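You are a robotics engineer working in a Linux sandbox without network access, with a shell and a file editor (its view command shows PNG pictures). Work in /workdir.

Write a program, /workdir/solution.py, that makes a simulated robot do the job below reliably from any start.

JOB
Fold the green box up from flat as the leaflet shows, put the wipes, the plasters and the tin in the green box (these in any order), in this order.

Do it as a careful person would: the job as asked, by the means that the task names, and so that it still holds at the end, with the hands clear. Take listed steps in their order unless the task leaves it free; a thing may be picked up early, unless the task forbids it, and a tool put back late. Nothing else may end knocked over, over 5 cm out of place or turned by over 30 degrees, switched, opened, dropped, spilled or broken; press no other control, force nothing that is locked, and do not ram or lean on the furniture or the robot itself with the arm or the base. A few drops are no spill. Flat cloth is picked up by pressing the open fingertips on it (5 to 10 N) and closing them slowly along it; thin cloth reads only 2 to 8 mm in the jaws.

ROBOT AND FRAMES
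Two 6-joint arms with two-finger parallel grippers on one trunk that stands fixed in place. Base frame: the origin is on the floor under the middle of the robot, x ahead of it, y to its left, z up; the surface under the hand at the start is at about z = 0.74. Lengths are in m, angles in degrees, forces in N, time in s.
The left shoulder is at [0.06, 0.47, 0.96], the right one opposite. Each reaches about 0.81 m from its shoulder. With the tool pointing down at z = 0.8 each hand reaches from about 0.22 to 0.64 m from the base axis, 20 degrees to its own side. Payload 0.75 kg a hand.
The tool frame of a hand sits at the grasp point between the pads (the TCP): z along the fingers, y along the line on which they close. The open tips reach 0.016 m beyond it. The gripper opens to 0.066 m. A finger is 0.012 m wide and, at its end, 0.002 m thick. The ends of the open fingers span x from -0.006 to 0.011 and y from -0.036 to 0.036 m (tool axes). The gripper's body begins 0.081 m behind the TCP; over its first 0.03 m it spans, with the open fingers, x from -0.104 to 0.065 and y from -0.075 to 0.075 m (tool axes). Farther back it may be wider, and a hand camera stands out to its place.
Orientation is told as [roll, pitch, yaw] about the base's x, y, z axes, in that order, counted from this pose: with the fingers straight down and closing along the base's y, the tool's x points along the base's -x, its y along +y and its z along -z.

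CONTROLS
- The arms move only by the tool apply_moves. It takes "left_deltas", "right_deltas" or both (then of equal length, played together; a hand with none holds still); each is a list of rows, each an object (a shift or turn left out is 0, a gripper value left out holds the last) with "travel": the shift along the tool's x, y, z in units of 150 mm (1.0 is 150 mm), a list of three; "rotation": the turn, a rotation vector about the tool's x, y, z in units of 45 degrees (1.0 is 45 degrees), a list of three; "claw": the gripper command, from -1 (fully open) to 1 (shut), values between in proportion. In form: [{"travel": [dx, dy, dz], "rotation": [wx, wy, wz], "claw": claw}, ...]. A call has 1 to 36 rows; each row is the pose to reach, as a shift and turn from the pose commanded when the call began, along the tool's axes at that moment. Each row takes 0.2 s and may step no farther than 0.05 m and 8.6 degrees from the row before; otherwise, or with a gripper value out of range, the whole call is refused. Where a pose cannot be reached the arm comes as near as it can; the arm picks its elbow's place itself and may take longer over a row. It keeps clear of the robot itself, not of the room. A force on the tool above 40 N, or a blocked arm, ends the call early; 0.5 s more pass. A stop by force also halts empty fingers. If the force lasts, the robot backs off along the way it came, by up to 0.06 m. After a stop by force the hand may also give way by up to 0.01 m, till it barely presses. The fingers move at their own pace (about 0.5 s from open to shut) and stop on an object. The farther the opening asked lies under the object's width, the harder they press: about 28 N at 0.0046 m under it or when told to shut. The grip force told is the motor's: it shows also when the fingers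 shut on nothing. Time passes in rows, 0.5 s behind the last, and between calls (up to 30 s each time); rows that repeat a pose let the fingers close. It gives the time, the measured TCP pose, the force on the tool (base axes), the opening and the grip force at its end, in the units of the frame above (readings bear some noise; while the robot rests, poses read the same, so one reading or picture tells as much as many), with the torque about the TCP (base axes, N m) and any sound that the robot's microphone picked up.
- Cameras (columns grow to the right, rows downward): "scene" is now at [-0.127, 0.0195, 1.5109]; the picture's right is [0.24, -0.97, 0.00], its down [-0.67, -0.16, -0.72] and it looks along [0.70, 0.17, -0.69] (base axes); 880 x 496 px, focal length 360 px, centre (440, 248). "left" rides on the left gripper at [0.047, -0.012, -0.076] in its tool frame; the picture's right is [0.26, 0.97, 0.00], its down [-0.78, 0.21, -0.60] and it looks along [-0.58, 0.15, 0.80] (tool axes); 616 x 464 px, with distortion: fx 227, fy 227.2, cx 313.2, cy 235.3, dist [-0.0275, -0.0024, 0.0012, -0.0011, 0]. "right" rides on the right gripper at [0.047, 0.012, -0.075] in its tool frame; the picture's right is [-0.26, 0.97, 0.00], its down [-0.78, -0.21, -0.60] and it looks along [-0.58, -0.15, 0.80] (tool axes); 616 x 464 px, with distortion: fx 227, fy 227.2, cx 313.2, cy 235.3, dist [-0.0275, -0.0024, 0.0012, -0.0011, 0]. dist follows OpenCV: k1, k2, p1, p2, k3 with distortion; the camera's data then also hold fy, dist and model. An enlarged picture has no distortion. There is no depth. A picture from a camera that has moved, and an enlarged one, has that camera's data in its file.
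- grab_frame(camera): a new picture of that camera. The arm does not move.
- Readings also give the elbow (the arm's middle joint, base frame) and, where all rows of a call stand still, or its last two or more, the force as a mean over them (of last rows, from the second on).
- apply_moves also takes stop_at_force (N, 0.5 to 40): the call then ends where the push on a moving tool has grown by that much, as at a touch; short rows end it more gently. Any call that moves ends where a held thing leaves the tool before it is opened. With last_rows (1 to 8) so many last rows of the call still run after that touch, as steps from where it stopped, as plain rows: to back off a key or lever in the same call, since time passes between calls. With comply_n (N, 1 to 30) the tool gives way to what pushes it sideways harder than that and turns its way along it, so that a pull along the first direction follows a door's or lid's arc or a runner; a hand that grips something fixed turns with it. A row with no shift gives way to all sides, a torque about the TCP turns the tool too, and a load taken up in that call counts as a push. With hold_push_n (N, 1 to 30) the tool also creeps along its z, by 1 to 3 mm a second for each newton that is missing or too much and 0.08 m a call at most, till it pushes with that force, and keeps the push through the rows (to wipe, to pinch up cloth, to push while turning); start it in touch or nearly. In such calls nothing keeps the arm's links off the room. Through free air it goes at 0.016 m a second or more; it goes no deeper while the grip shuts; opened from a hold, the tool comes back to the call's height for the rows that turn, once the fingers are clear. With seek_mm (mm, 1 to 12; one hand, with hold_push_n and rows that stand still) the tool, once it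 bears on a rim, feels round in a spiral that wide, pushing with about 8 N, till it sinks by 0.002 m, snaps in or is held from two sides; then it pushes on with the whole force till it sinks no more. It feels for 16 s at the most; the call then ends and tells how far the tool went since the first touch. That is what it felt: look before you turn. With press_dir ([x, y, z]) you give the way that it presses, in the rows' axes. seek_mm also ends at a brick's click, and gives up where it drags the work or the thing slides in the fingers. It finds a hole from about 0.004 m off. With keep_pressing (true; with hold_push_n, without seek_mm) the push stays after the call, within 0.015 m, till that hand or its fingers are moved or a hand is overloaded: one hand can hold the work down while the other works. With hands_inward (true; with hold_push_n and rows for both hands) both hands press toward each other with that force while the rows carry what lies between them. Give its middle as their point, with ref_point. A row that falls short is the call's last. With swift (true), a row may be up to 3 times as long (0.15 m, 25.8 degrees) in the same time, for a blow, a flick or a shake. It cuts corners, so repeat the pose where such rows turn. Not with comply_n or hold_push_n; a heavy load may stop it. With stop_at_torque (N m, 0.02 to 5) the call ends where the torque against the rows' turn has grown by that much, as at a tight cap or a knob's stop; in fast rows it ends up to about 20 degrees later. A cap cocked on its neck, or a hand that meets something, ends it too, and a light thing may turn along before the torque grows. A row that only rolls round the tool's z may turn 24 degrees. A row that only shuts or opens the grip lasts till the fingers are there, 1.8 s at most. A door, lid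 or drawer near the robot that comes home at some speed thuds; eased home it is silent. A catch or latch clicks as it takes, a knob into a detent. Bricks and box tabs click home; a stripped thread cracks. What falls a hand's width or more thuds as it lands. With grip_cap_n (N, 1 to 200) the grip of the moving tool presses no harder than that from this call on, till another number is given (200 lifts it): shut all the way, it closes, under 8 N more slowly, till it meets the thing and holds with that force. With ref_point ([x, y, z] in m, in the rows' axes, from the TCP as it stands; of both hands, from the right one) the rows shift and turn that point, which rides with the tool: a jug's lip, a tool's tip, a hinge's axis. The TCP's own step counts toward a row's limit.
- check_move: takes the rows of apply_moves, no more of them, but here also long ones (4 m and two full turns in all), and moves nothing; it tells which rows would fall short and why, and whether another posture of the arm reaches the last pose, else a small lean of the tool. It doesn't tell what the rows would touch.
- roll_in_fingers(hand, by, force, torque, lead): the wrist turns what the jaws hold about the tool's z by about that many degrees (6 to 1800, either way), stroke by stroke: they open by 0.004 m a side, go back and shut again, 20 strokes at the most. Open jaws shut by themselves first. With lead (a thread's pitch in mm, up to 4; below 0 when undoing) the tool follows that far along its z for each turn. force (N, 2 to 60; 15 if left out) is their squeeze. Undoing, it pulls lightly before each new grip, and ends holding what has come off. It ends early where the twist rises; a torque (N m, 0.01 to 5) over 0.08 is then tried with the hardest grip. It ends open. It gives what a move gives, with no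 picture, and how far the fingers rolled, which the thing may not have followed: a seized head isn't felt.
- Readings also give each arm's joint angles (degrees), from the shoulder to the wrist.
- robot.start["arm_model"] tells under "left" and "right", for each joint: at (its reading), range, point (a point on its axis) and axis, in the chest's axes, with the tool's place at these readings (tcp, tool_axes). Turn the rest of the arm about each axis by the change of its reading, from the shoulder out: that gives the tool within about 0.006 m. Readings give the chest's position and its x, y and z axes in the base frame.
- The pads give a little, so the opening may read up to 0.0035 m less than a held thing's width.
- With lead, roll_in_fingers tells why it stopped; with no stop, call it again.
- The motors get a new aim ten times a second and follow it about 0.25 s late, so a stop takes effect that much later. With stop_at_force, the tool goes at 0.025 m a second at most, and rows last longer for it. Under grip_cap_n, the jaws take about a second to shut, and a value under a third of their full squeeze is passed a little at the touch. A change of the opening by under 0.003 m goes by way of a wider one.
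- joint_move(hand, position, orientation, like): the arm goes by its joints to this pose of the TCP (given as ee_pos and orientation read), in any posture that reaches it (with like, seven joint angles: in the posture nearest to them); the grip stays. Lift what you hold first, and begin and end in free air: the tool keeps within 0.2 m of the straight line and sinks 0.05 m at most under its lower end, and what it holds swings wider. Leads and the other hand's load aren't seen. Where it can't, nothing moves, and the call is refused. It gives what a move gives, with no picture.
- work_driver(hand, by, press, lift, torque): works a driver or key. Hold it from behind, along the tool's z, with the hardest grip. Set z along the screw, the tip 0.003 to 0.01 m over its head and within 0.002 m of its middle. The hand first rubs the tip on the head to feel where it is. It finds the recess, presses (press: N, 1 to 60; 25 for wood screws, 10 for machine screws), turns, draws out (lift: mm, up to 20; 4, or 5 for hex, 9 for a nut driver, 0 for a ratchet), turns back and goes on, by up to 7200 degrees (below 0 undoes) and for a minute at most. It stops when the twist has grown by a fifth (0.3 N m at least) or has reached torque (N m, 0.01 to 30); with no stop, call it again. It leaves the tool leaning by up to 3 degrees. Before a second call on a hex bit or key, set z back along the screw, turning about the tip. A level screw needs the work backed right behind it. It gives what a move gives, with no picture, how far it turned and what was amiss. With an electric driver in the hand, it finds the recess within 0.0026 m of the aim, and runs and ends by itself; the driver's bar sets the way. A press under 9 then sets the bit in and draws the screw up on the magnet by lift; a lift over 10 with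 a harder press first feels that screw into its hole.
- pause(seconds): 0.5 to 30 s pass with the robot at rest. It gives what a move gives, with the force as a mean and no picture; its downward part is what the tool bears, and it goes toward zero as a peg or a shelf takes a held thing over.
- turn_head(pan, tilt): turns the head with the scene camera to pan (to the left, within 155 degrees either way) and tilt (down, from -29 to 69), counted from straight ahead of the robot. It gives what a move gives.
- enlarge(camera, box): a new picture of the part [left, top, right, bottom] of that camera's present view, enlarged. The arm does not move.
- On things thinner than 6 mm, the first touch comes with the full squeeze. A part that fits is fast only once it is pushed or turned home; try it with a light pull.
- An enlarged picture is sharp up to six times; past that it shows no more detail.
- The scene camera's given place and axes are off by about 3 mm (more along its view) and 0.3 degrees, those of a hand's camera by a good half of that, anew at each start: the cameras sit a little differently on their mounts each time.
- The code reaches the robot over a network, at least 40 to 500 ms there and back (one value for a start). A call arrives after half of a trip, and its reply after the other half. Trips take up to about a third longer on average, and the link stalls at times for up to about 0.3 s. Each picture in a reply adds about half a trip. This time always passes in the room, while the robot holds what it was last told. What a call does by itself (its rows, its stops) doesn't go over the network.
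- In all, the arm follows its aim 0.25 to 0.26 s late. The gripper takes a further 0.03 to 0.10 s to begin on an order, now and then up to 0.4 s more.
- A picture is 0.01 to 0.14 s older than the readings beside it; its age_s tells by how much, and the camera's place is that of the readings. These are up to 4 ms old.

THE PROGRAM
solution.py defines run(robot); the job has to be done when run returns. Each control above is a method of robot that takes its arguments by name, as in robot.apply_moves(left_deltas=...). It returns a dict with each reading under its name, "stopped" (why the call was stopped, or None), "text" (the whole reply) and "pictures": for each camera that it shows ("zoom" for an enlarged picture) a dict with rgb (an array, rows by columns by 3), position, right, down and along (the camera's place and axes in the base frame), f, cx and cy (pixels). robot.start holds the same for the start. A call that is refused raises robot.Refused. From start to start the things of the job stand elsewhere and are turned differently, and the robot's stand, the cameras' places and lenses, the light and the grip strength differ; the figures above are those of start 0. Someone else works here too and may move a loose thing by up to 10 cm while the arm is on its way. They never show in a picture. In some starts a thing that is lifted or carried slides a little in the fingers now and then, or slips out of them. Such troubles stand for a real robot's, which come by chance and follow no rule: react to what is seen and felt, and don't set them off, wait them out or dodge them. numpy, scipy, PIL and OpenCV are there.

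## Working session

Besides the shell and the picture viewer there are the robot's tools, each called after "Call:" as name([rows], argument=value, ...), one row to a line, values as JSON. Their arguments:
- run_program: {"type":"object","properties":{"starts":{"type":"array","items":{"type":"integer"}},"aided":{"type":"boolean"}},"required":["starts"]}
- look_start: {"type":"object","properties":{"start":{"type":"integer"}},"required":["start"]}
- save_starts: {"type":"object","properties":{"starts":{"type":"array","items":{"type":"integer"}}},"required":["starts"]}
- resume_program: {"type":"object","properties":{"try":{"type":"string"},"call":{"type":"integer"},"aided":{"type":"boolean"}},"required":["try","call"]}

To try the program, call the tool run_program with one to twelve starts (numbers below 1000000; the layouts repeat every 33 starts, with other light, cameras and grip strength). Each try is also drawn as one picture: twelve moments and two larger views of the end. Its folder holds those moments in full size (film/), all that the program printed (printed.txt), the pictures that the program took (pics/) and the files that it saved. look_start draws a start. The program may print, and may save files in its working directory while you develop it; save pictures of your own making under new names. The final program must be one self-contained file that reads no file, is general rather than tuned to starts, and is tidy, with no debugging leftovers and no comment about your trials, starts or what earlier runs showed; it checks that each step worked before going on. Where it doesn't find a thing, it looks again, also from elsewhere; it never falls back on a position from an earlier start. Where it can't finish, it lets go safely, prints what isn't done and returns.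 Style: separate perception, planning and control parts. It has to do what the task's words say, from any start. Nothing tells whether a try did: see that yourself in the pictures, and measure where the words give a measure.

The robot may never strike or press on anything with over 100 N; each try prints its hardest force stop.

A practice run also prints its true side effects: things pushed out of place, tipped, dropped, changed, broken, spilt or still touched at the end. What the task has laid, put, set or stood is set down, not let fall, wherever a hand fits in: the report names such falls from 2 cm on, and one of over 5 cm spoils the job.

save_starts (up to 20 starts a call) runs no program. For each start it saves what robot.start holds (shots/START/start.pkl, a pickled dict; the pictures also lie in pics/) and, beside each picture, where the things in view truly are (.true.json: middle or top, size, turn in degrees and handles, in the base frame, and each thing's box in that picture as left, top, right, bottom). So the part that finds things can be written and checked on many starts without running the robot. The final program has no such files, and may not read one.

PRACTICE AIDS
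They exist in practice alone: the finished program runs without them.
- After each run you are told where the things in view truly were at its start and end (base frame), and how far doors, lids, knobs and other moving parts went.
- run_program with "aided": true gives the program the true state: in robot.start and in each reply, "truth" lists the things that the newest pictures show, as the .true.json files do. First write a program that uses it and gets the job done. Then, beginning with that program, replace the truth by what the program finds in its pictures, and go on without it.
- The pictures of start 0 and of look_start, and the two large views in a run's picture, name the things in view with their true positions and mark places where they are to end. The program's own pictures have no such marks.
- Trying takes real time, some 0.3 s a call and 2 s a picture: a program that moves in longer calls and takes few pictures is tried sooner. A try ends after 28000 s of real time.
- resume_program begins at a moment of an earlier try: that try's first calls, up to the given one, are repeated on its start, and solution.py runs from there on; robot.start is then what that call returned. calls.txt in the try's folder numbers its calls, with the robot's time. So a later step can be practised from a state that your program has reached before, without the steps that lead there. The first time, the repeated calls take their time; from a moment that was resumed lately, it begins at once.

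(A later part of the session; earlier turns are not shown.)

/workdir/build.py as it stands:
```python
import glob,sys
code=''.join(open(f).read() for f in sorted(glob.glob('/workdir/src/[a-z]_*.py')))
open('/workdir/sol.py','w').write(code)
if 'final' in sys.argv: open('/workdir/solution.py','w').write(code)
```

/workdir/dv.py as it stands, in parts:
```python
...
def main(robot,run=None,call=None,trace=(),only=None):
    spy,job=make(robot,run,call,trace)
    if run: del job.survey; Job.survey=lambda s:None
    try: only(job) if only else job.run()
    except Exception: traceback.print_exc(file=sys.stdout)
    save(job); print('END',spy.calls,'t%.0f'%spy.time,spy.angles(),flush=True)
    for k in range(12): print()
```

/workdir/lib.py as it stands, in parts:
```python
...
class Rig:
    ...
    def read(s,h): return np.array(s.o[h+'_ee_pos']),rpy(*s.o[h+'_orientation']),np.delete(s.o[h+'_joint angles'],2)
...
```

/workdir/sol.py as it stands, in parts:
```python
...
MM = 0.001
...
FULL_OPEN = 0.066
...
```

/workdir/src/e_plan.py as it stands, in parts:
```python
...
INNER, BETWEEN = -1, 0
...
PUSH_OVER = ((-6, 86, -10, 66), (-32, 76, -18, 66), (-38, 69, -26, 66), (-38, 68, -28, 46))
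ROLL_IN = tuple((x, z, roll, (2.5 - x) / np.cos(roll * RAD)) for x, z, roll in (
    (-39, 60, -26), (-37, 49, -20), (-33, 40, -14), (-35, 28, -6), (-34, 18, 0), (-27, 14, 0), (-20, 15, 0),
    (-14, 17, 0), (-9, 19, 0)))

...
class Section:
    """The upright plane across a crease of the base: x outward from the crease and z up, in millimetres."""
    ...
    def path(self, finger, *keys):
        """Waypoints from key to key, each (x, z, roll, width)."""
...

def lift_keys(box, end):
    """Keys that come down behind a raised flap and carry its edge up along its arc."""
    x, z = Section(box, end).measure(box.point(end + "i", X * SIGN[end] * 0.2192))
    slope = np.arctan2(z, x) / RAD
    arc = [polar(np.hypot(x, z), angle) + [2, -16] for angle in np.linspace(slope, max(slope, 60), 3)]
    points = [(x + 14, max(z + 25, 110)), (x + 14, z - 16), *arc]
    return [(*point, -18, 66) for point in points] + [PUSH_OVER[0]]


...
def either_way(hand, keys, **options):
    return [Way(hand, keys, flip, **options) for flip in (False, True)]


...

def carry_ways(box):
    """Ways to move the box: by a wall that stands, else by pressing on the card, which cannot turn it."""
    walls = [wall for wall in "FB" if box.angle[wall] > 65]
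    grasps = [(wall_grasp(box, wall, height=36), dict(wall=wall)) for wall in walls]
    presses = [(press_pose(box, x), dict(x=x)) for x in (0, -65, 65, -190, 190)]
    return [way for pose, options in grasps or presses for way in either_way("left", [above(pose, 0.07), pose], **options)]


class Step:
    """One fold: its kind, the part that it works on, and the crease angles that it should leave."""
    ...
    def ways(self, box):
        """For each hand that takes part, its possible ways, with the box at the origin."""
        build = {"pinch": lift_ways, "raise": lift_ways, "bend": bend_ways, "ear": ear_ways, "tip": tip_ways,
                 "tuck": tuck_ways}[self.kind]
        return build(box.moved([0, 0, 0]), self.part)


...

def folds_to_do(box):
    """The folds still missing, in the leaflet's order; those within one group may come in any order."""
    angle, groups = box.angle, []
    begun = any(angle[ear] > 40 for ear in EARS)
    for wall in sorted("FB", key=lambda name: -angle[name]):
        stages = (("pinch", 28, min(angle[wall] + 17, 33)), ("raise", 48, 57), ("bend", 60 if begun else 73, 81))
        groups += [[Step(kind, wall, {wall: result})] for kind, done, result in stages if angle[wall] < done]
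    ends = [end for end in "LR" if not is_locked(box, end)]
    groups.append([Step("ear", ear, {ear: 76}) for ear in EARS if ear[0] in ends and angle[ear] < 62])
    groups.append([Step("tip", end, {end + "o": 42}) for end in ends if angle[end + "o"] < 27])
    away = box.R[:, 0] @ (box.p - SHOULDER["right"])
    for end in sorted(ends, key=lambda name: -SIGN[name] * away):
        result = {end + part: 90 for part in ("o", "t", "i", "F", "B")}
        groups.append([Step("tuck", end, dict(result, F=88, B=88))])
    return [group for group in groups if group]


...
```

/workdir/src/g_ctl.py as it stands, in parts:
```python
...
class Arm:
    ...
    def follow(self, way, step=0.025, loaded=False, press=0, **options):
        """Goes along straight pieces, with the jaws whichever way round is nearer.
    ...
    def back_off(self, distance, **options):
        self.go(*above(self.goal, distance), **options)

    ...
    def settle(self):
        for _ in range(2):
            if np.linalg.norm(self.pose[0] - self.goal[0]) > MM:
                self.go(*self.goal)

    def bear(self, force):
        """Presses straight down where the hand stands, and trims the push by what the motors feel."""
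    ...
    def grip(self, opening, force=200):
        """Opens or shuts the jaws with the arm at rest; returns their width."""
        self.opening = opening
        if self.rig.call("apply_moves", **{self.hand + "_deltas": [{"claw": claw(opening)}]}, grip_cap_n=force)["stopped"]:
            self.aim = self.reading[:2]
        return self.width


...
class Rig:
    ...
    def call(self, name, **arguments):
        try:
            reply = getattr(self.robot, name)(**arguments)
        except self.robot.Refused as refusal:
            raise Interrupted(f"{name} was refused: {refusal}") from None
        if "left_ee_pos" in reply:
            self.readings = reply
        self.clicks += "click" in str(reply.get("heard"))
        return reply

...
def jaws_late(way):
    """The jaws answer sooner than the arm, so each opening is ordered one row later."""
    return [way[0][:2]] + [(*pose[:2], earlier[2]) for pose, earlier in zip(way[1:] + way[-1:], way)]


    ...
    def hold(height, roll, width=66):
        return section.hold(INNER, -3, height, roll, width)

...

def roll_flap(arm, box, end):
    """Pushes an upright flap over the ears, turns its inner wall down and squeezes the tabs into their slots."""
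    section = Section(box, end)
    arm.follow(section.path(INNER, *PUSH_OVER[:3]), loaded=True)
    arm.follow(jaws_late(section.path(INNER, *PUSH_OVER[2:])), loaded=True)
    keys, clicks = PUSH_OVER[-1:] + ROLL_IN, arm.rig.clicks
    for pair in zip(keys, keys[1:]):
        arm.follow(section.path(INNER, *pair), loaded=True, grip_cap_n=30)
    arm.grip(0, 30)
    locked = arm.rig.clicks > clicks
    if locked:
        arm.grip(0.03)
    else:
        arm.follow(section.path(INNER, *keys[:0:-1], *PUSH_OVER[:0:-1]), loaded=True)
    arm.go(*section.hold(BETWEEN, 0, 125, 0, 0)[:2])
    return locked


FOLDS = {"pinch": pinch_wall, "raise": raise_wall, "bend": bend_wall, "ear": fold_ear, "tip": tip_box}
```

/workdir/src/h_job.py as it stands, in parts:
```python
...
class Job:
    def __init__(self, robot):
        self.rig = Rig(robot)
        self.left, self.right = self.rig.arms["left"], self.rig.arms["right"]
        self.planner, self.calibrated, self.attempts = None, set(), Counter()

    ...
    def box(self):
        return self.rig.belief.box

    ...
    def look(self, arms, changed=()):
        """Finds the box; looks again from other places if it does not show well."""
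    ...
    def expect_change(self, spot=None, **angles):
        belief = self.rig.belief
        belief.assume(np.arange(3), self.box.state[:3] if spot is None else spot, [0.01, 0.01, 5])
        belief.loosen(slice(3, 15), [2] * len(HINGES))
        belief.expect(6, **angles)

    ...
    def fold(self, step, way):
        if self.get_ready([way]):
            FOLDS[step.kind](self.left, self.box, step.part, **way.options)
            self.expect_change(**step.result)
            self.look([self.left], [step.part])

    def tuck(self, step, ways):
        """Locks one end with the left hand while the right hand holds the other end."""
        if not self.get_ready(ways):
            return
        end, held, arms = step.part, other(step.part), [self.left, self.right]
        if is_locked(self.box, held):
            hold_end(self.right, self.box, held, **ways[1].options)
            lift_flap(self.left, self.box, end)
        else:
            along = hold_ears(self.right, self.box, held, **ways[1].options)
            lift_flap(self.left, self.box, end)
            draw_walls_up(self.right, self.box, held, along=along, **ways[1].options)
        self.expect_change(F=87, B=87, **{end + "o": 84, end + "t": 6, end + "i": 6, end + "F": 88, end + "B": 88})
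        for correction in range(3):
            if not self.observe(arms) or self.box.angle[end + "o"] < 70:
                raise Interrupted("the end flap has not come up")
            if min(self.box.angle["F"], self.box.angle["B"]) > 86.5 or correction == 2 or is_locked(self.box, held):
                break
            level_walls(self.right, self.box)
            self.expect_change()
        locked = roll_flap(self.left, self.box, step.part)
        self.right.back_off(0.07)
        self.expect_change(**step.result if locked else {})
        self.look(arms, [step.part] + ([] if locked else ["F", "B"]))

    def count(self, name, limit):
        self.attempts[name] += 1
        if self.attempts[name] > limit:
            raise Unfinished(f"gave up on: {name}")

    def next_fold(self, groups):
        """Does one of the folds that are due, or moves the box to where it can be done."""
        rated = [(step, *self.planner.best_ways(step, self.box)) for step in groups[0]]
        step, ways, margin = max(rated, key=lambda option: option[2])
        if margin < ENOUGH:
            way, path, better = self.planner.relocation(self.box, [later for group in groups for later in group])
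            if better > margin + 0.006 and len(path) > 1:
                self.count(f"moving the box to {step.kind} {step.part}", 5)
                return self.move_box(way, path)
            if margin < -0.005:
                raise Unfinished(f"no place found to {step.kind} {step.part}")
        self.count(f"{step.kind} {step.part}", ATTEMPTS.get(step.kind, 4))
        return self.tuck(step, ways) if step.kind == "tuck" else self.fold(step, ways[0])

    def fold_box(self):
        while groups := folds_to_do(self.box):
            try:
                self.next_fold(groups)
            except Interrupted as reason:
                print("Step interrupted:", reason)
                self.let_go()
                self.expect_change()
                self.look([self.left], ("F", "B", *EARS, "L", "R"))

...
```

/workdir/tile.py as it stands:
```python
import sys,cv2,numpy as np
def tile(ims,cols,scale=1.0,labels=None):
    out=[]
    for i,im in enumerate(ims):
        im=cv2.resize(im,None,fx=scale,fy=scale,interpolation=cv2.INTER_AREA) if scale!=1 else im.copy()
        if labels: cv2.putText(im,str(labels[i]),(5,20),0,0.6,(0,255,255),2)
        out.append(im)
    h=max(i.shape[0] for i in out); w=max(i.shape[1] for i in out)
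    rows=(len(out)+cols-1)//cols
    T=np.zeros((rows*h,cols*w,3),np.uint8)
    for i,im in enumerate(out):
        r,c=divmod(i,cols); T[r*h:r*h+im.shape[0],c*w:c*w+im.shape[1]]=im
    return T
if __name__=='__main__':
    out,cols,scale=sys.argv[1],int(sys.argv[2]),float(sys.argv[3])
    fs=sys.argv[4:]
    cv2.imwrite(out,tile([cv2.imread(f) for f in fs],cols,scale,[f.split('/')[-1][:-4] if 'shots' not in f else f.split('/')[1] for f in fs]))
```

```bash
cd /workdir && python3 - <<'EOF'
import re
def sub(f,a,b,n=1):
    s=open(f).read(); assert s.count(a)>=1,(f,a); open(f,'w').write(s.replace(a,b,n))
g='src/g_ctl.py'; s=open(g).read()
i=s.index('def roll_flap'); 
s=s[:i]+'''def roll_flap(arm, box, end):
    """Pushes an upright flap over the ears, turns its inner wall down and strokes the tabs into their slots."""
    section, keys = Section(box, end), PUSH_OVER[-1:] + ROLL_IN
    for pair in zip(keys, keys[1:]):
        arm.follow(section.path(INNER, *pair), loaded=True, grip_cap_n=30)
    arm.grip(0.0085)
    for z in (17, 13):
        arm.go(*end_pose(box, end, 0, z), loaded=True)
    arm.grip(0.016)
    arm.grip(0.03)
    arm.go(*end_pose(box, end, 0, 125))


def press_end(arm, box, end):
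    """Presses on the top of a rolled-in end with shut fingers, at one place after another, till both tabs click."""
    clicks = arm.rig.clicks
    arm.grip(0, 10)
    for y in (0, 32, -32):
        arm.follow([end_pose(box, end, y, z) for z in (72, 65)])
        arm.settle()
        arm.go(*end_pose(box, end, y, 60), loaded=True)
        arm.bear(20)
        arm.go(*end_pose(box, end, y, 72))
        if arm.rig.clicks >= clicks + 2:
            break
    arm.go(*end_pose(box, end, 0, 125), FULL_OPEN)


FOLDS = {"pinch": pinch_wall, "raise": raise_wall, "bend": bend_wall, "ear": fold_ear, "tip": tip_box, "press": press_end}
'''
s=s.replace('''def roll_flap(''','''def push_flap_over(arm, box, end):
    """Bends an upright flap over the ears, and brings the outer finger up against the outer wall."""
    section = Section(box, end)
    arm.follow(section.path(INNER, *PUSH_OVER[:3]), loaded=True)
    arm.follow(jaws_late(section.path(INNER, *PUSH_OVER[2:])), loaded=True)


def roll_flap(''').replace('"""Pushes an upright flap over the ears, turns its inner wall down and strokes','"""Turns the inner wall down between the fingers and strokes')
s=s.replace('self.clicks += "click" in str(reply.get("heard"))','self.clicks += str(reply.get("heard")).count("click")')
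open(g,'w').write(s)
e='src/e_plan.py'
sub(e,'(-14, 17, 0), (-9, 19, 0)))','(-14, 17, 0), (-10, 21, 0)))')
sub(e,'''def lift_keys(''','''def end_pose(box, end, y, z):
    """The fingers across the double wall of one end, y along that wall."""
    p, R, _ = Section(box, end).hold(BETWEEN, -3.2, z, 0, 0)
    return p + box.R[:, 1] * y * MM, R


def lift_keys(''')
sub(e,'''def carry_ways(''','''def press_ways(box, end):
    return [either_way("left", [end_pose(box, end, 0, z) for z in (125, 58)])]


def carry_ways(''')
sub(e,'"tuck": tuck_ways}','"tuck": tuck_ways, "press": press_ways}')
sub(e,'def folds_to_do(box):\n    """The folds still missing, in the leaflet\'s order; those within one group may come in any order."""','def folds_to_do(box, latched=()):\n    """The folds still missing, in the leaflet\'s order; those within one group may come in any order."""')
sub(e,'''    away = box.R[:, 0] @''','''    groups.append([Step("press", end, {}) for end in "LR" if end not in ends and end not in latched])
    away = box.R[:, 0] @''')
h='src/h_job.py'
sub(h,'''        locked = roll_flap(self.left, self.box, step.part)
        self.right.back_off(0.07)
        self.expect_change(**step.result if locked else {})
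        self.look(arms, [step.part] + ([] if locked else ["F", "B"]))
''','''        push_flap_over(self.left, self.box, end)
        roll_flap(self.left, self.box, end)
        self.right.back_off(0.07)
        self.expect_change(**step.result)
        self.look(arms, [end])
''')
sub(h,'''        return self.tuck(step, ways) if step.kind == "tuck" else self.fold(step, ways[0])
''','''        clicks = self.rig.clicks
        self.tuck(step, ways) if step.kind == "tuck" else self.fold(step, ways[0])
        self.clicks[step.part] += self.rig.clicks - clicks
''')
sub(h,'self.planner, self.calibrated, self.attempts = None, set(), Counter()','self.planner, self.calibrated, self.attempts, self.clicks = None, set(), Counter(), Counter()')
sub(h,'while groups := folds_to_do(self.box):','while groups := folds_to_do(self.box, [end for end in "LR" if self.clicks[end] >= 2 or self.attempts[f"press {end}"] >= 2]):')
EOF
python3 build.py && cat > solution.py <<'EOF'
import sys; sys.path.insert(0,'/workdir')
import dv,sol
def go(j):
    j.clicks['L']=2; j.fold_box()
def run(robot): dv.main(robot,'058_start9',410,only=go,trace=('press',))
EOF
```

```text
(no output)
```

Call:
resume_program(try="058_start9", call=410, aided=true)

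```text
start 9: the program ran to its end; ended at 675 s after 14 calls; force stops 0; side effects: none; picture: runs/059_start9/film.png
truly, at the start (base frame, m): green box middle [0.352, 0.179, 0.741], turned -60.0 degrees; wipes middle [0.447, -0.154, 0.762], turned -46.0 degrees; green box inside top [0.356, 0.181, 0.743], turned -60.0 degrees; plasters middle [0.501, -0.095, 0.759], turned -42.0 degrees; tin middle [0.555, -0.036, 0.761], turned -42.0 degrees; green box front wall middle [0.273, 0.134, 0.741], turned to 0.0 degrees (shut 90.0, open 0.0); green box right front ear middle [0.335, 0.028, 0.741], turned to 0.0 degrees (shut 90.0, open 0.0); green box left outer wall middle [0.289, 0.289, 0.741], turned to 0.0 degrees (shut 90.0, open 0.0); green box left front ear middle [0.214, 0.24, 0.741], turned to 0.0 degrees (shut 90.0, open 0.0); green box right inner wall middle [0.447, 0.012, 0.741], turned to 0.0 degrees (shut 90.0, open 0.0); green box back wall middle [0.431, 0.224, 0.741], turned to 0.0 degrees (shut 90.0, open 0.0); small bamboo board middle [0.504, -0.091, 0.743], turned -42.0 degrees; green box left wall top middle [0.273, 0.317, 0.741], turned to 0.0 degrees (shut 90.0, open 0.0); green box right wall top middle [0.431, 0.04, 0.741], turned to 0.0 degrees (shut 90.0, open 0.0); green box right outer wall middle [0.415, 0.068, 0.741], turned to 0.0 degrees (shut 90.0, open 0.0); green box left back ear middle [0.369, 0.329, 0.741], turned to 0.0 degrees (shut 90.0, open 0.0)
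truly, at the end (base frame, m): green box middle [0.348, 0.075, 0.741], turned 54.0 degrees; wipes middle [0.447, -0.154, 0.762], turned -46.0 degrees; green box inside top [0.345, 0.078, 0.743], turned 54.0 degrees; plasters middle [0.501, -0.095, 0.759], turned -42.0 degrees; tin middle [0.555, -0.036, 0.761], turned -42.0 degrees; green box right wall top middle [0.405, 0.152, 0.8], turned to 80.8 degrees (shut 90.0, open 0.0); green box right inner wall middle [0.402, 0.149, 0.772], turned to 98.4 degrees (shut 90.0, open 0.0); green box right outer wall middle [0.406, 0.155, 0.771], turned to 89.5 degrees (shut 90.0, open 0.0); green box right front ear middle [0.434, 0.13, 0.772], turned to 89.5 degrees (shut 90.0, open 0.0); green box right back ear middle [0.375, 0.174, 0.772], turned to 89.5 degrees (shut 90.0, open 0.0); green box front wall middle [0.4, 0.037, 0.771], turned to 84.7 degrees (shut 90.0, open 0.0); green box back wall middle [0.296, 0.113, 0.771], turned to 84.7 degrees (shut 90.0, open 0.0); green box left wall top middle [0.291, -0.001, 0.8], turned to 80.1 degrees (shut 90.0, open 0.0); green box left inner wall middle [0.294, 0.002, 0.772], turned to 99.0 degrees (shut 90.0, open 0.0); green box left front ear middle [0.321, -0.023, 0.772], turned to 89.5 degrees (shut 90.0, open 0.0); green box left outer wall middle [0.289, -0.004, 0.771], turned to 89.5 degrees (shut 90.0, open 0.0)
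truly, parts that move: green box front wall turns from 90 (shut) to 0 (open) degrees: 0 at the start, 0 to 84.7 on the way, 84.7 at the end; green box right front ear turns from 90 (shut) to 0 (open) degrees: 0 at the start, 0 to 92.9 on the way, 89.5 at the end; green box left outer wall turns from 90 (shut) to 0 (open) degrees: 0 at the start, 0 to 90.4 on the way, 89.5 at the end; green box left front ear turns from 90 (shut) to 0 (open) degrees: 0 at the start, 0 to 90.7 on the way, 89.5 at the end; green box right inner wall turns from 90 (shut) to 0 (open) degrees: 0 at the start, 0 to 108.8 on the way, 98.4 at the end; green box back wall turns from 90 (shut) to 0 (open) degrees: 0 at the start, 0 to 86.8 on the way, 84.7 at the end; green box left wall top turns from 90 (shut) to 0 (open) degrees: 0 at the start, 0 to 80.1 on the way, 80.1 at the end; green box right wall top turns from 90 (shut) to 0 (open) degrees: 0 at the start, 0 to 92.1 on the way, 80.8 at the end
411 t0 press R  | (349,74,53) F85 LF90 RF90 B84? LB90 RB90 Lo90 Lt80 Li99 Ro90 Rt80 Ri99
     . 412 r w49.8 g0 F [1.4, 0.1, 1.2] (349,74,53) F85 LF90 RF90 B85 LB90? RB90 Lo90 Lt80 Li99 Ro90 Rt80 Ri99
     . 413 l w30.2 g0 F [3.0, -2.6, -0.7] (349,74,53) F85 LF90 RF90 B85 LB90? RB90 Lo90 Lt80 Li99 Ro90 Rt80 Ri99
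   see 415 sl s284 d0.06 err 0.7 1.4 0.1 Li+5
     . 416 l w0.2 g16 F [1.6, -1.8, -1.6] (349,74,53) F85 LF90 RF90 B85 LB90? RB90 Lo90 Lt80 Li99 Ro90 Rt80 Ri99
     . 417 l w0.2 g16 F [0.8, -0.2, -0.7] (349,74,53) F85 LF90 RF90 B85 LB90? RB90 Lo90 Lt80 Li99 Ro90 Rt80 Ri99
     . 418 l w0.2 g16 F [0.3, 0.1, 1.1] (349,74,53) F85 LF90 RF90 B85 LB90? RB90 Lo90 Lt80 Li99 Ro90 Rt80 Ri99
  !! 419 [('heard', 'click, click')]
     . 419 l w0.2 g16 F [2.1, -0.7, 15.1] (349,74,53) F85 LF90 RF90 B85 LB90? RB90 Lo90 Lt80 Li99 Ro90 Rt81 Ri98
     . 420 l w0.2 g16 F [1.6, -1.3, 17.6] (349,74,53) F85 LF90 RF90 B85 LB90? RB90 Lo90 Lt80 Li99 Ro90 Rt81 Ri98
     . 421 l w0.2 g16 F [0.4, 0.0, -1.4] (348,75,54) F85 LF90 RF90 B85 LB90? RB90 Lo90 Lt80 Li99 Ro90 Rt81 Ri98
     . 422 l w66.3 g0 F [0.0, -0.3, -1.6] (348,75,54) F85 LF90 RF90 B85 LB90? RB90 Lo90 Lt80 Li99 Ro90 Rt81 Ri98
   see 424 sl s300 d0.07 RF err 0.7 1.8 -0.4 Li+8 Ri+7
END 424 t674 (348,75,54) F85 LF90 RF90 B85 LB90? RB90 Lo90 Lt80 Li99 Ro90 Rt81 Ri98
```

```bash
cd /workdir && cat > solution.py <<'EOF'
import sys; sys.path.insert(0,'/workdir')
import dv,sol
def run(robot): dv.main(robot)
EOF
```

```text
(no output)
```

Call:
run_program(starts=[0,6,14,20], aided=true)

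```text
start 0: the program ran to its end; ended at 10 s after 4 calls; force stops 0; side effects: none; picture: runs/060_start0/film.png
truly, at the start (base frame, m): green box middle [0.318, 0.36, 0.741], turned -45.0 degrees; wipes middle [0.413, 0.022, 0.762], turned -51.0 degrees; green box inside top [0.321, 0.363, 0.743], turned -45.0 degrees; plasters middle [0.471, 0.076, 0.759], turned -48.0 degrees; tin middle [0.53, 0.13, 0.761], turned -47.0 degrees; green box right front ear middle [0.342, 0.211, 0.741], turned to 0.0 degrees (shut 90.0, open 0.0); small bamboo board middle [0.475, 0.079, 0.743], turned -47.0 degrees; green box back wall middle [0.382, 0.424, 0.741], turned to 0.0 degrees (shut 90.0, open 0.0); green box right inner wall middle [0.454, 0.225, 0.741], turned to 0.0 degrees (shut 90.0, open 0.0); green box right wall top middle [0.431, 0.247, 0.741], turned to 0.0 degrees (shut 90.0, open 0.0); green box left back ear middle [0.295, 0.51, 0.741], turned to 0.0 degrees (shut 90.0, open 0.0); green box front wall middle [0.254, 0.296, 0.741], turned to 0.0 degrees (shut 90.0, open 0.0); green box left outer wall middle [0.228, 0.45, 0.741], turned to 0.0 degrees (shut 90.0, open 0.0); green box right outer wall middle [0.408, 0.27, 0.741], turned to 0.0 degrees (shut 90.0, open 0.0); green box right back ear middle [0.468, 0.337, 0.741], turned to 0.0 degrees (shut 90.0, open 0.0); green box left wall top middle [0.205, 0.473, 0.741], turned to 0.0 degrees (shut 90.0, open 0.0)
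truly, at the end (base frame, m): green box middle [0.318, 0.36, 0.741], turned -45.0 degrees; wipes middle [0.413, 0.022, 0.762], turned -51.0 degrees; green box inside top [0.321, 0.363, 0.743], turned -45.0 degrees; plasters middle [0.471, 0.076, 0.759], turned -48.0 degrees; tin middle [0.53, 0.13, 0.761], turned -47.0 degrees; green box left back ear middle [0.295, 0.51, 0.741], turned to 0.0 degrees (shut 90.0, open 0.0); green box left outer wall middle [0.228, 0.45, 0.741], turned to 0.0 degrees (shut 90.0, open 0.0); green box left wall top middle [0.205, 0.473, 0.741], turned to 0.0 degrees (shut 90.0, open 0.0); green box left inner wall middle [0.182, 0.495, 0.741], turned to 0.0 degrees (shut 90.0, open 0.0); green box back wall middle [0.382, 0.424, 0.741], turned to 0.0 degrees (shut 90.0, open 0.0); green box left front ear middle [0.169, 0.383, 0.741], turned to 0.0 degrees (shut 90.0, open 0.0); box leaflet middle [0.423, 0.745, 0.873], turned -43.0 degrees; green box front wall middle [0.254, 0.296, 0.741], turned to 0.0 degrees (shut 90.0, open 0.0); green box right back ear middle [0.468, 0.337, 0.741], turned to 0.0 degrees (shut 90.0, open 0.0); green box right outer wall middle [0.408, 0.27, 0.741], turned to 0.0 degrees (shut 90.0, open 0.0); green box right front ear middle [0.342, 0.211, 0.741], turned to 0.0 degrees (shut 90.0, open 0.0)
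truly, parts that move: green box right front ear turns from 90 (shut) to 0 (open) degrees: 0 at the start, 0 to 0 on the way, 0 at the end; green box back wall turns from 90 (shut) to 0 (open) degrees: 0 at the start, 0 to 0 on the way, 0 at the end; green box right inner wall turns from 90 (shut) to 0 (open) degrees: 0 at the start, 0 to 0 on the way, 0 at the end; green box right wall top turns from 90 (shut) to 0 (open) degrees: 0 at the start, 0 to 0 on the way, 0 at the end; green box left back ear turns from 90 (shut) to 0 (open) degrees: 0 at the start, 0 to 0 on the way, 0 at the end; green box front wall turns from 90 (shut) to 0 (open) degrees: 0 at the start, 0 to 0 on the way, 0 at the end; green box left outer wall turns from 90 (shut) to 0 (open) degrees: 0 at the start, 0 to 0 on the way, 0 at the end; green box right outer wall turns from 90 (shut) to 0 (open) degrees: 0 at the start, 0 to 0 on the way, 0 at the end
  !! 4 [('stopped in row 21 (right hand)', 'the arm was blocked; the commanded pose is now the measured one')]
Not finished: stopped in row 21 (right hand): the arm was blocked; the commanded pose is now the measured one
END 4 t10 (318,360,-45)

start 6: the program ran to its end; ended at 834 s after 440 calls; force stops 1, the hardest at 40 N; side effects: none; picture: runs/060_start6/film.png
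truly, at the start (base frame, m): green box middle [0.51, 0.05, 0.741], turned -92.0 degrees; wipes middle [0.353, -0.259, 0.762], turned -96.0 degrees; green box inside top [0.514, 0.049, 0.743], turned -92.0 degrees; plasters middle [0.433, -0.262, 0.759], turned -93.0 degrees; tin middle [0.513, -0.266, 0.761], turned -92.0 degrees; green box front wall middle [0.42, 0.053, 0.741], turned to 0.0 degrees (shut 90.0, open 0.0); green box left front ear middle [0.426, 0.175, 0.741], turned to 0.0 degrees (shut 90.0, open 0.0); green box right front ear middle [0.417, -0.069, 0.741], turned to 0.0 degrees (shut 90.0, open 0.0); green box left outer wall middle [0.515, 0.177, 0.741], turned to 0.0 degrees (shut 90.0, open 0.0); green box left wall top middle [0.516, 0.209, 0.741], turned to 0.0 degrees (shut 90.0, open 0.0); green box left inner wall middle [0.517, 0.241, 0.741], turned to 0.0 degrees (shut 90.0, open 0.0); green box right outer wall middle [0.506, -0.078, 0.741], turned to 0.0 degrees (shut 90.0, open 0.0); green box right wall top middle [0.504, -0.11, 0.741], turned to 0.0 degrees (shut 90.0, open 0.0); green box back wall middle [0.601, 0.046, 0.741], turned to 0.0 degrees (shut 90.0, open 0.0); green box left back ear middle [0.604, 0.169, 0.741], turned to 0.0 degrees (shut 90.0, open 0.0); green box right inner wall middle [0.503, -0.142, 0.741], turned to 0.0 degrees (shut 90.0, open 0.0)
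truly, at the end (base frame, m): green box middle [0.478, 0.19, 0.741], turned -112.0 degrees; wipes middle [0.353, -0.259, 0.762], turned -96.0 degrees; green box inside top [0.482, 0.189, 0.743], turned -112.0 degrees; plasters middle [0.433, -0.262, 0.759], turned -93.0 degrees; tin middle [0.513, -0.266, 0.761], turned -92.0 degrees; green box left wall top middle [0.514, 0.278, 0.8], turned to 80.4 degrees (shut 90.0, open 0.0); green box left inner wall middle [0.513, 0.275, 0.772], turned to 98.8 degrees (shut 90.0, open 0.0); green box left outer wall middle [0.515, 0.281, 0.771], turned to 89.5 degrees (shut 90.0, open 0.0); green box left back ear middle [0.549, 0.264, 0.772], turned to 89.5 degrees (shut 90.0, open 0.0); green box left front ear middle [0.48, 0.292, 0.772], turned to 89.5 degrees (shut 90.0, open 0.0); green box back wall middle [0.538, 0.166, 0.771], turned to 83.8 degrees (shut 90.0, open 0.0); green box front wall middle [0.418, 0.214, 0.771], turned to 83.8 degrees (shut 90.0, open 0.0); green box right back ear middle [0.476, 0.083, 0.772], turned to 79.5 degrees (shut 90.0, open 0.0); green box right front ear middle [0.406, 0.112, 0.772], turned to 79.5 degrees (shut 90.0, open 0.0); green box right outer wall middle [0.433, 0.079, 0.761], turned to 42.3 degrees (shut 90.0, open 0.0); green box right wall top middle [0.424, 0.057, 0.783], turned to 1.0 degrees (shut 90.0, open 0.0)
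truly, parts that move: green box front wall turns from 90 (shut) to 0 (open) degrees: 0 at the start, 0 to 138.9 on the way, 83.8 at the end; green box left front ear turns from 90 (shut) to 0 (open) degrees: 0 at the start, -4.6 to 147.2 on the way, 89.5 at the end; green box right front ear turns from 90 (shut) to 0 (open) degrees: 0 at the start, -4.7 to 147.5 on the way, 79.5 at the end; green box left outer wall turns from 90 (shut) to 0 (open) degrees: 0 at the start, -0.8 to 92.4 on the way, 89.5 at the end; green box left wall top turns from 90 (shut) to 0 (open) degrees: 0 at the start, -0.1 to 81.9 on the way, 80.4 at the end; green box left inner wall turns from 90 (shut) to 0 (open) degrees: 0 at the start, -0.1 to 109 on the way, 98.8 at the end; green box right outer wall turns from 90 (shut) to 0 (open) degrees: 0 at the start, 0 to 94.5 on the way, 42.3 at the end; green box right wall top turns from 90 (shut) to 0 (open) degrees: 0 at the start, -0.1 to 3.5 on the way, 1 at the end
78 RB78 Lo44
   see 335 sl s176 d0.22 B LF err 4.6 -0.8 -0.3 Li+3 Ri+3
   see 344 sl s155 d0.30 B err 4.7 -1.7 -0.1 B+3 Li+3 Ri+3
   see 345 sl s154 d0.31 B err 4.8 -1.6 -0.1 B+3 Li+3 Ri+3
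345 t650 tip L {'wall': 'B'} | (473,188,-113) F71 LF76 RF76 B73 LB78 RB78 Lo44
   see 348 sl s179 d0.21 B err 4.9 -1.7 -0.1 Li+3 Ri+3
   see 357 sl s253 d0.09 err 4.5 -1.3 0.1 Ro-3 Ri+3
357 t676 tuck R {'lean': 30} | (478,187,-113) F74 LF76 RF76 B72 LB78 RB77 Lo43 Ro45
   see 361 sr s346 d0.05 err 4.1 -1.3 0.1 Ro-3 Ri+3
   see 364 sr s328 d0.06 err 4.2 -1.0 0.2 Ro-3 Ri+3
   see 367 sr s352 d0.06 err 4.2 -1.0 0.2 Ro-3 Ri+4
   see 370 sr s362 d0.07 err 4.2 -1.1 0.3 Li+3 Ro-3 Ri+4
  calib right [-0.5  0.   0.4  0.8  1.3 -0.8  4.3  0.1  4.3 -0.2 -0.1 -0.2]
   see 375 slr s400 d0.06 err 3.9 -1.3 0.3 Li+3 Ri+4
   see 395 slr s324 d0.10 LB LF err 3.2 -0.7 0.4 F+17 LF-11 RF-4 LB-14 RB-3
  !! 405 [('stopped in row 2 (left hand)', 'the held thing left the tool; the commanded pose is now the measured one')]
  !! 407 [('stopped in row 2 (left hand)', 'the held thing left the tool; the commanded pose is now the measured one')]
   see 418 slr s454 d0.05 err 3.9 -1.1 -0.3 
418 t779 press R  | (479,190,-112) F87? LF90 RF83 B84 LB90 RB80 Lo90 Lt78 Li101 Ro42
   see 422 sl s321 d0.07 RF err 4.0 -1.1 -0.3 Ri+6
  !! 426 [('heard', 'click, click')]
   see 430 sl s306 d0.09 RF err 3.7 -0.9 -0.2 Ri+11
430 t802 move {'wall': 'F'} -> [467. 144. -97.] | (478,190,-112) F84 LF90 RF80 B84 LB90 RB80 Lo90 Lt80 Li99 Ro42
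Step interrupted: out of reach
   see 432 sl s330 d0.08 RF err 3.8 -0.9 -0.2 Ri+17
432 t802 move {'wall': 'F'} -> [467. 144. -97.] | (478,190,-112) F84 LF90 RF80 B84 LB90 RB80 Lo90 Lt80 Li99 Ro42
Step interrupted: out of reach
   see 434 sl s334 d0.07 err 4.0 -0.9 -0.2 Ri+17
434 t802 move {'wall': 'F'} -> [467. 144. -97.] | (478,190,-112) F84 LF90 RF80 B84 LB90 RB80 Lo90 Lt80 Li99 Ro42
Step interrupted: out of reach
   see 436 sl s332 d0.07 err 3.9 -0.8 -0.2 Ri+17
436 t802 move {'wall': 'F'} -> [467. 144. -97.] | (478,190,-112) F84 LF90 RF80 B84 LB90 RB80 Lo90 Lt80 Li99 Ro42
Step interrupted: out of reach
   see 438 sl s305 d0.09 RB err 3.9 -0.7 -0.2 Ri+15
438 t802 move {'wall': 'F'} -> [467. 144. -97.] | (478,190,-112) F84 LF90 RF80 B84 LB90 RB80 Lo90 Lt80 Li99 Ro42
Step interrupted: out of reach
   see 440 sl s320 d0.10 RB err 4.0 -0.9 -0.2 Ri+16
Not finished: gave up on: moving the box to tuck L
END 440 t802 (478,190,-112) F84 LF90 RF80 B84 LB90 RB80 Lo90 Lt80 Li99 Ro42

start 14: the program ran to its end; ended at 705 s after 459 calls; force stops 0; side effects: none; picture: runs/060_start14/film.png
truly, at the start (base frame, m): green box middle [0.303, 0.196, 0.741], turned -57.0 degrees; wipes middle [0.599, -0.086, 0.762], turned 126.0 degrees; green box inside top [0.306, 0.199, 0.743], turned -57.0 degrees; plasters middle [0.537, -0.137, 0.759], turned 129.0 degrees; tin middle [0.475, -0.188, 0.761], turned 130.0 degrees; green box back wall middle [0.379, 0.245, 0.741], turned to 0.0 degrees (shut 90.0, open 0.0); green box right back ear middle [0.444, 0.141, 0.741], turned to 0.0 degrees (shut 90.0, open 0.0); green box right outer wall middle [0.372, 0.089, 0.741], turned to 0.0 degrees (shut 90.0, open 0.0); green box front wall middle [0.227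, 0.148, 0.741], turned to 0.0 degrees (shut 90.0, open 0.0); green box left back ear middle [0.312, 0.347, 0.741], turned to 0.0 degrees (shut 90.0, open 0.0); green box right wall top middle [0.389, 0.062, 0.741], turned to 0.0 degrees (shut 90.0, open 0.0); green box left outer wall middle [0.234, 0.304, 0.741], turned to 0.0 degrees (shut 90.0, open 0.0); green box right front ear middle [0.294, 0.045, 0.741], turned to 0.0 degrees (shut 90.0, open 0.0); green box right inner wall middle [0.406, 0.035, 0.741], turned to 0.0 degrees (shut 90.0, open 0.0); green box left wall top middle [0.217, 0.331, 0.741], turned to 0.0 degrees (shut 90.0, open 0.0); green box left front ear middle [0.162, 0.251, 0.741], turned to 0.0 degrees (shut 90.0, open 0.0)
truly, at the end (base frame, m): green box middle [0.353, 0.054, 0.741], turned 53.0 degrees; wipes middle [0.599, -0.086, 0.762], turned 126.0 degrees; green box inside top [0.35, 0.056, 0.743], turned 53.0 degrees; plasters middle [0.537, -0.137, 0.759], turned 129.0 degrees; tin middle [0.475, -0.188, 0.761], turned 130.0 degrees; green box right wall top middle [0.411, 0.13, 0.8], turned to 80.6 degrees (shut 90.0, open 0.0); green box left wall top middle [0.296, -0.022, 0.8], turned to 80.9 degrees (shut 90.0, open 0.0); green box right inner wall middle [0.408, 0.127, 0.772], turned to 98.6 degrees (shut 90.0, open 0.0); green box right outer wall middle [0.413, 0.132, 0.771], turned to 89.6 degrees (shut 90.0, open 0.0); green box right front ear middle [0.439, 0.108, 0.771], turned to 89.5 degrees (shut 90.0, open 0.0); green box right back ear middle [0.382, 0.151, 0.771], turned to 89.5 degrees (shut 90.0, open 0.0); green box left inner wall middle [0.299, -0.019, 0.772], turned to 98.3 degrees (shut 90.0, open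 0.0); green box left outer wall middle [0.294, -0.025, 0.771], turned to 89.6 degrees (shut 90.0, open 0.0); green box left front ear middle [0.325, -0.044, 0.771], turned to 89.5 degrees (shut 90.0, open 0.0); green box left back ear middle [0.268, -0.001, 0.771], turned to 89.5 degrees (shut 90.0, open 0.0); green box front wall middle [0.404, 0.016, 0.771], turned to 86.9 degrees (shut 90.0, open 0.0)
truly, parts that move: green box back wall turns from 90 (shut) to 0 (open) degrees: 0 at the start, 0 to 141.4 on the way, 87.1 at the end; green box right back ear turns from 90 (shut) to 0 (open) degrees: 0 at the start, -7.3 to 149.6 on the way, 89.5 at the end; green box right outer wall turns from 90 (shut) to 0 (open) degrees: 0 at the start, 0 to 94.5 on the way, 89.6 at the end; green box front wall turns from 90 (shut) to 0 (open) degrees: 0 at the start, 0 to 141.1 on the way, 86.9 at the end; green box left back ear turns from 90 (shut) to 0 (open) degrees: 0 at the start, -7.3 to 148.3 on the way, 89.5 at the end; green box right wall top turns from 90 (shut) to 0 (open) degrees: 0 at the start, -0.1 to 99.7 on the way, 80.6 at the end; green box left outer wall turns from 90 (shut) to 0 (open) degrees: 0 at the start, 0 to 94.7 on the way, 89.6 at the end; green box right front ear turns from 90 (shut) to 0 (open) degrees: 0 at the start, -6.9 to 150 on the way, 89.5 at the end
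 err 6.9 0.4 -0.8 RF+3 Lo-3 Li+3 Ri+3
289 t450 tip L {'wall': 'F'} | (390,161,-98) F73 LF77 RF77 B79 LB76 RB77
   see 292 sl s177 d0.06 err 6.6 0.4 -0.7 RF+3 Li+3 Ri+3
   see 301 sl s169 d0.09 err 6.6 -0.5 -0.2 RF+3 Lo-3 Ri+3
301 t475 move {'wall': 'F'} -> [ 503.  133. -128.] | (391,163,-98) F72 LF76 RF77 B75 LB76 RB77 Lo44
   see 305 sl s221 d0.11 err 6.8 -0.5 -0.2 RF+3 Lo-3 Li+3 Ri+3
   see 315 sl s209 d0.15 err 6.0 -1.6 -0.1 Lo-3 Li+3
315 t498 tip R {'wall': 'F'} | (496,134,-128) F71 LF76 RF77 B75 LB76 RB77 Lo44
   see 318 sl s252 d0.08 err 5.8 -1.6 -0.0 Lo-3 Li+3
   see 329 sl s234 d0.08 err 5.8 -1.5 -0.1 Lo-3 Li+3
329 t520 move {'wall': 'F'} -> [413. 101. -83.] | (497,132,-128) F70 LF76 RF77 B74 LB76 RB76 Lo44 Ro44
   see 333 sl s213 d0.11 err 5.8 -1.4 -0.1 Lo-3 Li+3
   see 341 sl s124 d0.37 F err 6.0 -0.7 -0.7 Li+4 Ri+3
   see 342 sl s123 d0.38 F err 6.0 -0.5 -0.7 Li+4 Ri+3
342 t536 tuck L {'lean': 15} | (407,101,-82) F69 LF76 RF77 B74 LB76 RB76 Lo44 Ro44
   see 346 sr s291 d0.07 err 6.0 -0.6 -0.7 Lo-3 Li+5 Ri+3
   see 349 sr s304 d0.08 err 6.2 -0.6 -0.7 Lo-3 Li+5 Ri+3
   see 352 sr s290 d0.06 err 6.2 -0.6 -0.7 Lo-3 Li+5 Ri+4
   see 355 sr s320 d0.06 err 6.2 -0.4 -0.7 Lo-3 Li+5 Ri+4
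  calib right [-0.5 -0.2  0.1  1.5  0.7  2.   4.  -2.3  3.5  0.   0.2 -0.2]
   see 360 slr s408 d0.05 err 5.9 -0.5 -0.6 Li+4 Ri+3
   see 387 slr s308 d0.07 err 5.2 -0.5 -0.3 F+18
  !! 398 [('stopped in row 2 (left hand)', 'the held thing left the tool; the commanded pose is now the measured one')]
  !! 402 [('heard', 'click, click')]
   see 409 slr s444 d0.05 err 4.9 0.4 -0.2 
409 t626 move {'wall': 'B'} -> [357.  52.  53.] | (412,97,-82) F87? LF90 RF81 B87 LB90 RB81 Lo90 Lt80 Li99 Ro34
   see 413 sl s305 d0.06 err 4.7 0.6 -0.3 
   see 422 sl s240 d0.06 err 4.0 -0.5 -0.1 Ri+3
422 t651 tuck R {'lean': 15} | (353,53,53) F87 LF90 RF81 B87 LB90 RB81 Lo90 Lt80 Li99 Ro35
   see 427 slr s395 d0.06 err 4.0 -0.7 -0.0 
   see 437 slr s331 d0.08 err 4.2 -0.4 -0.1 
  !! 447 [('stopped in row 2 (left hand)', 'the held thing left the tool; the commanded pose is now the measured one')]
  !! 451 [('stopped in row 1 (left hand)', 'the held thing left the tool; the commanded pose is now the measured one')]
  !! 452 [('heard', 'click, click'), ('stopped in row 1 (left hand)', 'the held thing left the tool; the commanded pose is now the measured one')]
   see 459 slr s430 d0.06 err 4.4 -0.8 -0.1 
END 459 t704 (353,54,53) F87 LF90 RF90 B87? LB90 RB90 Lo90 Lt81 Li98 Ro90 Rt81 Ri99

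start 20: the program ran to its end; ended at 208 s after 156 calls; force stops 2, the hardest at 40 N; side effects: none; picture: runs/060_start20/film.png
truly, at the start (base frame, m): green box middle [0.281, 0.18, 0.741], turned -8.0 degrees; wipes middle [0.438, -0.088, 0.762], turned -49.0 degrees; green box inside top [0.282, 0.183, 0.743], turned -8.0 degrees; plasters middle [0.495, -0.031, 0.759], turned -45.0 degrees; tin middle [0.551, 0.025, 0.761], turned -45.0 degrees; green box front wall middle [0.269, 0.09, 0.741], turned to 0.0 degrees (shut 90.0, open 0.0); green box right front ear middle [0.39, 0.074, 0.741], turned to 0.0 degrees (shut 90.0, open 0.0); green box back wall middle [0.294, 0.269, 0.741], turned to 0.0 degrees (shut 90.0, open 0.0); green box right outer wall middle [0.408, 0.161, 0.741], turned to 0.0 degrees (shut 90.0, open 0.0); green box right back ear middle [0.415, 0.25, 0.741], turned to 0.0 degrees (shut 90.0, open 0.0); green box left outer wall middle [0.155, 0.198, 0.741], turned to 0.0 degrees (shut 90.0, open 0.0); small bamboo board middle [0.498, -0.028, 0.743], turned -45.0 degrees; green box right wall top middle [0.44, 0.157, 0.741], turned to 0.0 degrees (shut 90.0, open 0.0); green box left front ear middle [0.148, 0.109, 0.741], turned to 0.0 degrees (shut 90.0, open 0.0); green box left back ear middle [0.173, 0.285, 0.741], turned to 0.0 degrees (shut 90.0, open 0.0); green box right inner wall middle [0.471, 0.152, 0.741], turned to 0.0 degrees (shut 90.0, open 0.0)
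truly, at the end (base frame, m): green box middle [0.265, 0.094, 0.743], turned -24.0 degrees; wipes middle [0.439, -0.089, 0.762], turned -49.0 degrees; green box inside top [0.267, 0.097, 0.744], turned -24.0 degrees; plasters middle [0.496, -0.033, 0.759], turned -46.0 degrees; tin middle [0.553, 0.023, 0.761], turned -45.0 degrees; green box back wall middle [0.3, 0.172, 0.76], turned to 35.2 degrees (shut 90.0, open 0.0); green box right back ear middle [0.411, 0.121, 0.76], turned to -1.2 degrees (shut 90.0, open 0.0); green box left back ear middle [0.188, 0.221, 0.757], turned to -1.5 degrees (shut 90.0, open 0.0); green box right outer wall middle [0.382, 0.041, 0.745], turned to 1.0 degrees (shut 90.0, open 0.0); green box front wall middle [0.228, 0.011, 0.743], turned to 0.2 degrees (shut 90.0, open 0.0); green box right wall top middle [0.411, 0.028, 0.746], turned to 1.3 degrees (shut 90.0, open 0.0); green box right inner wall middle [0.44, 0.015, 0.749], turned to 1.3 degrees (shut 90.0, open 0.0); green box right front ear middle [0.34, -0.038, 0.745], turned to 0.4 degrees (shut 90.0, open 0.0); small bamboo board middle [0.499, -0.029, 0.743], turned -46.0 degrees; orange t-shirt middle [0.685, 0.145, 0.792], its own corners (two of the hem, then the upper outer ends) [[0.744, 0.241, 0.795], [0.796, 0.186, 0.79], [0.753, 0.118, 0.791], [0.66, 0.212, 0.793]], the middle of its top edge [0.761, 0.226, 0.791], 28% lying open; folded blue t-shirt middle [0.698, 0.144, 0.771], turned -44.0 degrees
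truly, parts that move: green box front wall turns from 90 (shut) to 0 (open) degrees: 0 at the start, -0.2 to 0.2 on the way, 0.2 at the end; green box right front ear turns from 90 (shut) to 0 (open) degrees: 0 at the start, 0 to 0.4 on the way, 0.4 at the end; green box back wall turns from 90 (shut) to 0 (open) degrees: 0 at the start, 0 to 70.2 on the way, 35.2 at the end; green box right outer wall turns from 90 (shut) to 0 (open) degrees: 0 at the start, 0 to 3.2 on the way, 1 at the end; green box right back ear turns from 90 (shut) to 0 (open) degrees: 0 at the start, -2.5 to 0.1 on the way, -1.2 at the end; green box left outer wall turns from 90 (shut) to 0 (open) degrees: 0 at the start, 0 to 0 on the way, 0 at the end; green box right wall top turns from 90 (shut) to 0 (open) degrees: 0 at the start, -0.2 to 1.5 on the way, 1.3 at the end; green box left front ear turns from 90 (shut) to 0 (open) degrees: 0 at the start, 0 to 0 on the way, 0 at the end
   see 7 s s120 d0.10 err -2.8 4.1 -0.2 
   see 10 sl s184 d0.15 L err -2.0 2.9 -0.2 
   see 13 sl s175 d0.07 err -1.9 3.0 -0.2 
   see 16 sl s236 d0.05 err -1.3 3.1 -0.2 
   see 19 sl s187 d0.10 err -1.0 3.1 -0.2 
  calib left [-0.   0.   0.1 -1.2  0.8  2.2  0.3  0.8  1.   0.1 -0.1  0. ]
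19 t25 pinch B  | (281,180,-8) 
   see 22 sl s185 d0.06 err -0.9 3.1 -0.2 
   see 33 sl s188 d0.06 err -0.8 2.5 0.2 
33 t47 pinch B  | (282,185,-8) B12
   see 36 sl s187 d0.06 err -0.7 2.5 0.2 
   see 47 sl s190 d0.05 err -1.1 3.1 -0.0 
47 t67 pinch B  | (284,182,-7) B24
   see 50 sl s191 d0.05 err -1.0 3.0 -0.0 
   see 60 sl s188 d0.05 err -1.4 3.8 0.5 
60 t86 pinch B  | (285,180,-8) B27
   see 63 sl s190 d0.05 err -1.2 3.8 0.5 
   see 72 sl s188 d0.05 err -1.4 4.1 -0.1 
72 t104 pinch B  | (287,178,-8) B27
   see 75 sl s190 d0.05 err -1.3 4.1 -0.1 
   see 86 sl s187 d0.05 err -0.7 4.1 -0.2 
86 t125 pinch B  | (286,176,-9) B27
   see 89 sl s189 d0.05 err -0.6 4.0 -0.2 
   see 99 sl s187 d0.05 err -0.7 3.8 0.2 
99 t143 raise B  | (287,173,-10) B29
   see 102 sl s189 d0.06 err -0.7 3.8 0.2 
   see 112 sl s188 d0.06 err -0.8 5.9 -0.2 
112 t158 raise B  | (282,155,-13) B29
   see 115 sl s174 d0.07 err -0.7 5.8 -0.2 
  !! 121 [('stopped in row 12 (left hand)', 'the force on the tool passed its limit at 40 N (the readings are from after the stop); the commanded pose is now the measured one')]
Step interrupted: stopped in row 12 (left hand): the force on the tool passed its limit at 40 N (the readings are from after the stop); the commanded pose is now the measured one
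   see 125 sl s4 d1.07 R RF F err 8.7 26.1 -0.6 F+54 B+40
   see 126 sl s156 d0.08 err 1.0 4.6 -0.1 
126 t170 raise B  | (278,127,-15) B32
   see 129 sl s155 d0.09 err 0.9 4.7 -0.1 
   see 141 sl s180 d0.06 err 1.0 5.0 -0.2 
141 t193 raise B  | (268,109,-22) B30
   see 144 sl s173 d0.06 err 1.1 4.9 -0.2 
  !! 151 [('stopped in row 10 (left hand)', 'the force on the tool passed its limit at 40 N (the readings are from after the stop); the commanded pose is now the measured one')]
Step interrupted: stopped in row 10 (left hand): the force on the tool passed its limit at 40 N (the readings are from after the stop); the commanded pose is now the measured one
   see 156 sl s178 d0.07 err 1.8 4.9 0.2 B-3
Not finished: gave up on: raise B
END 156 t208 (265,94,-24) B35
```

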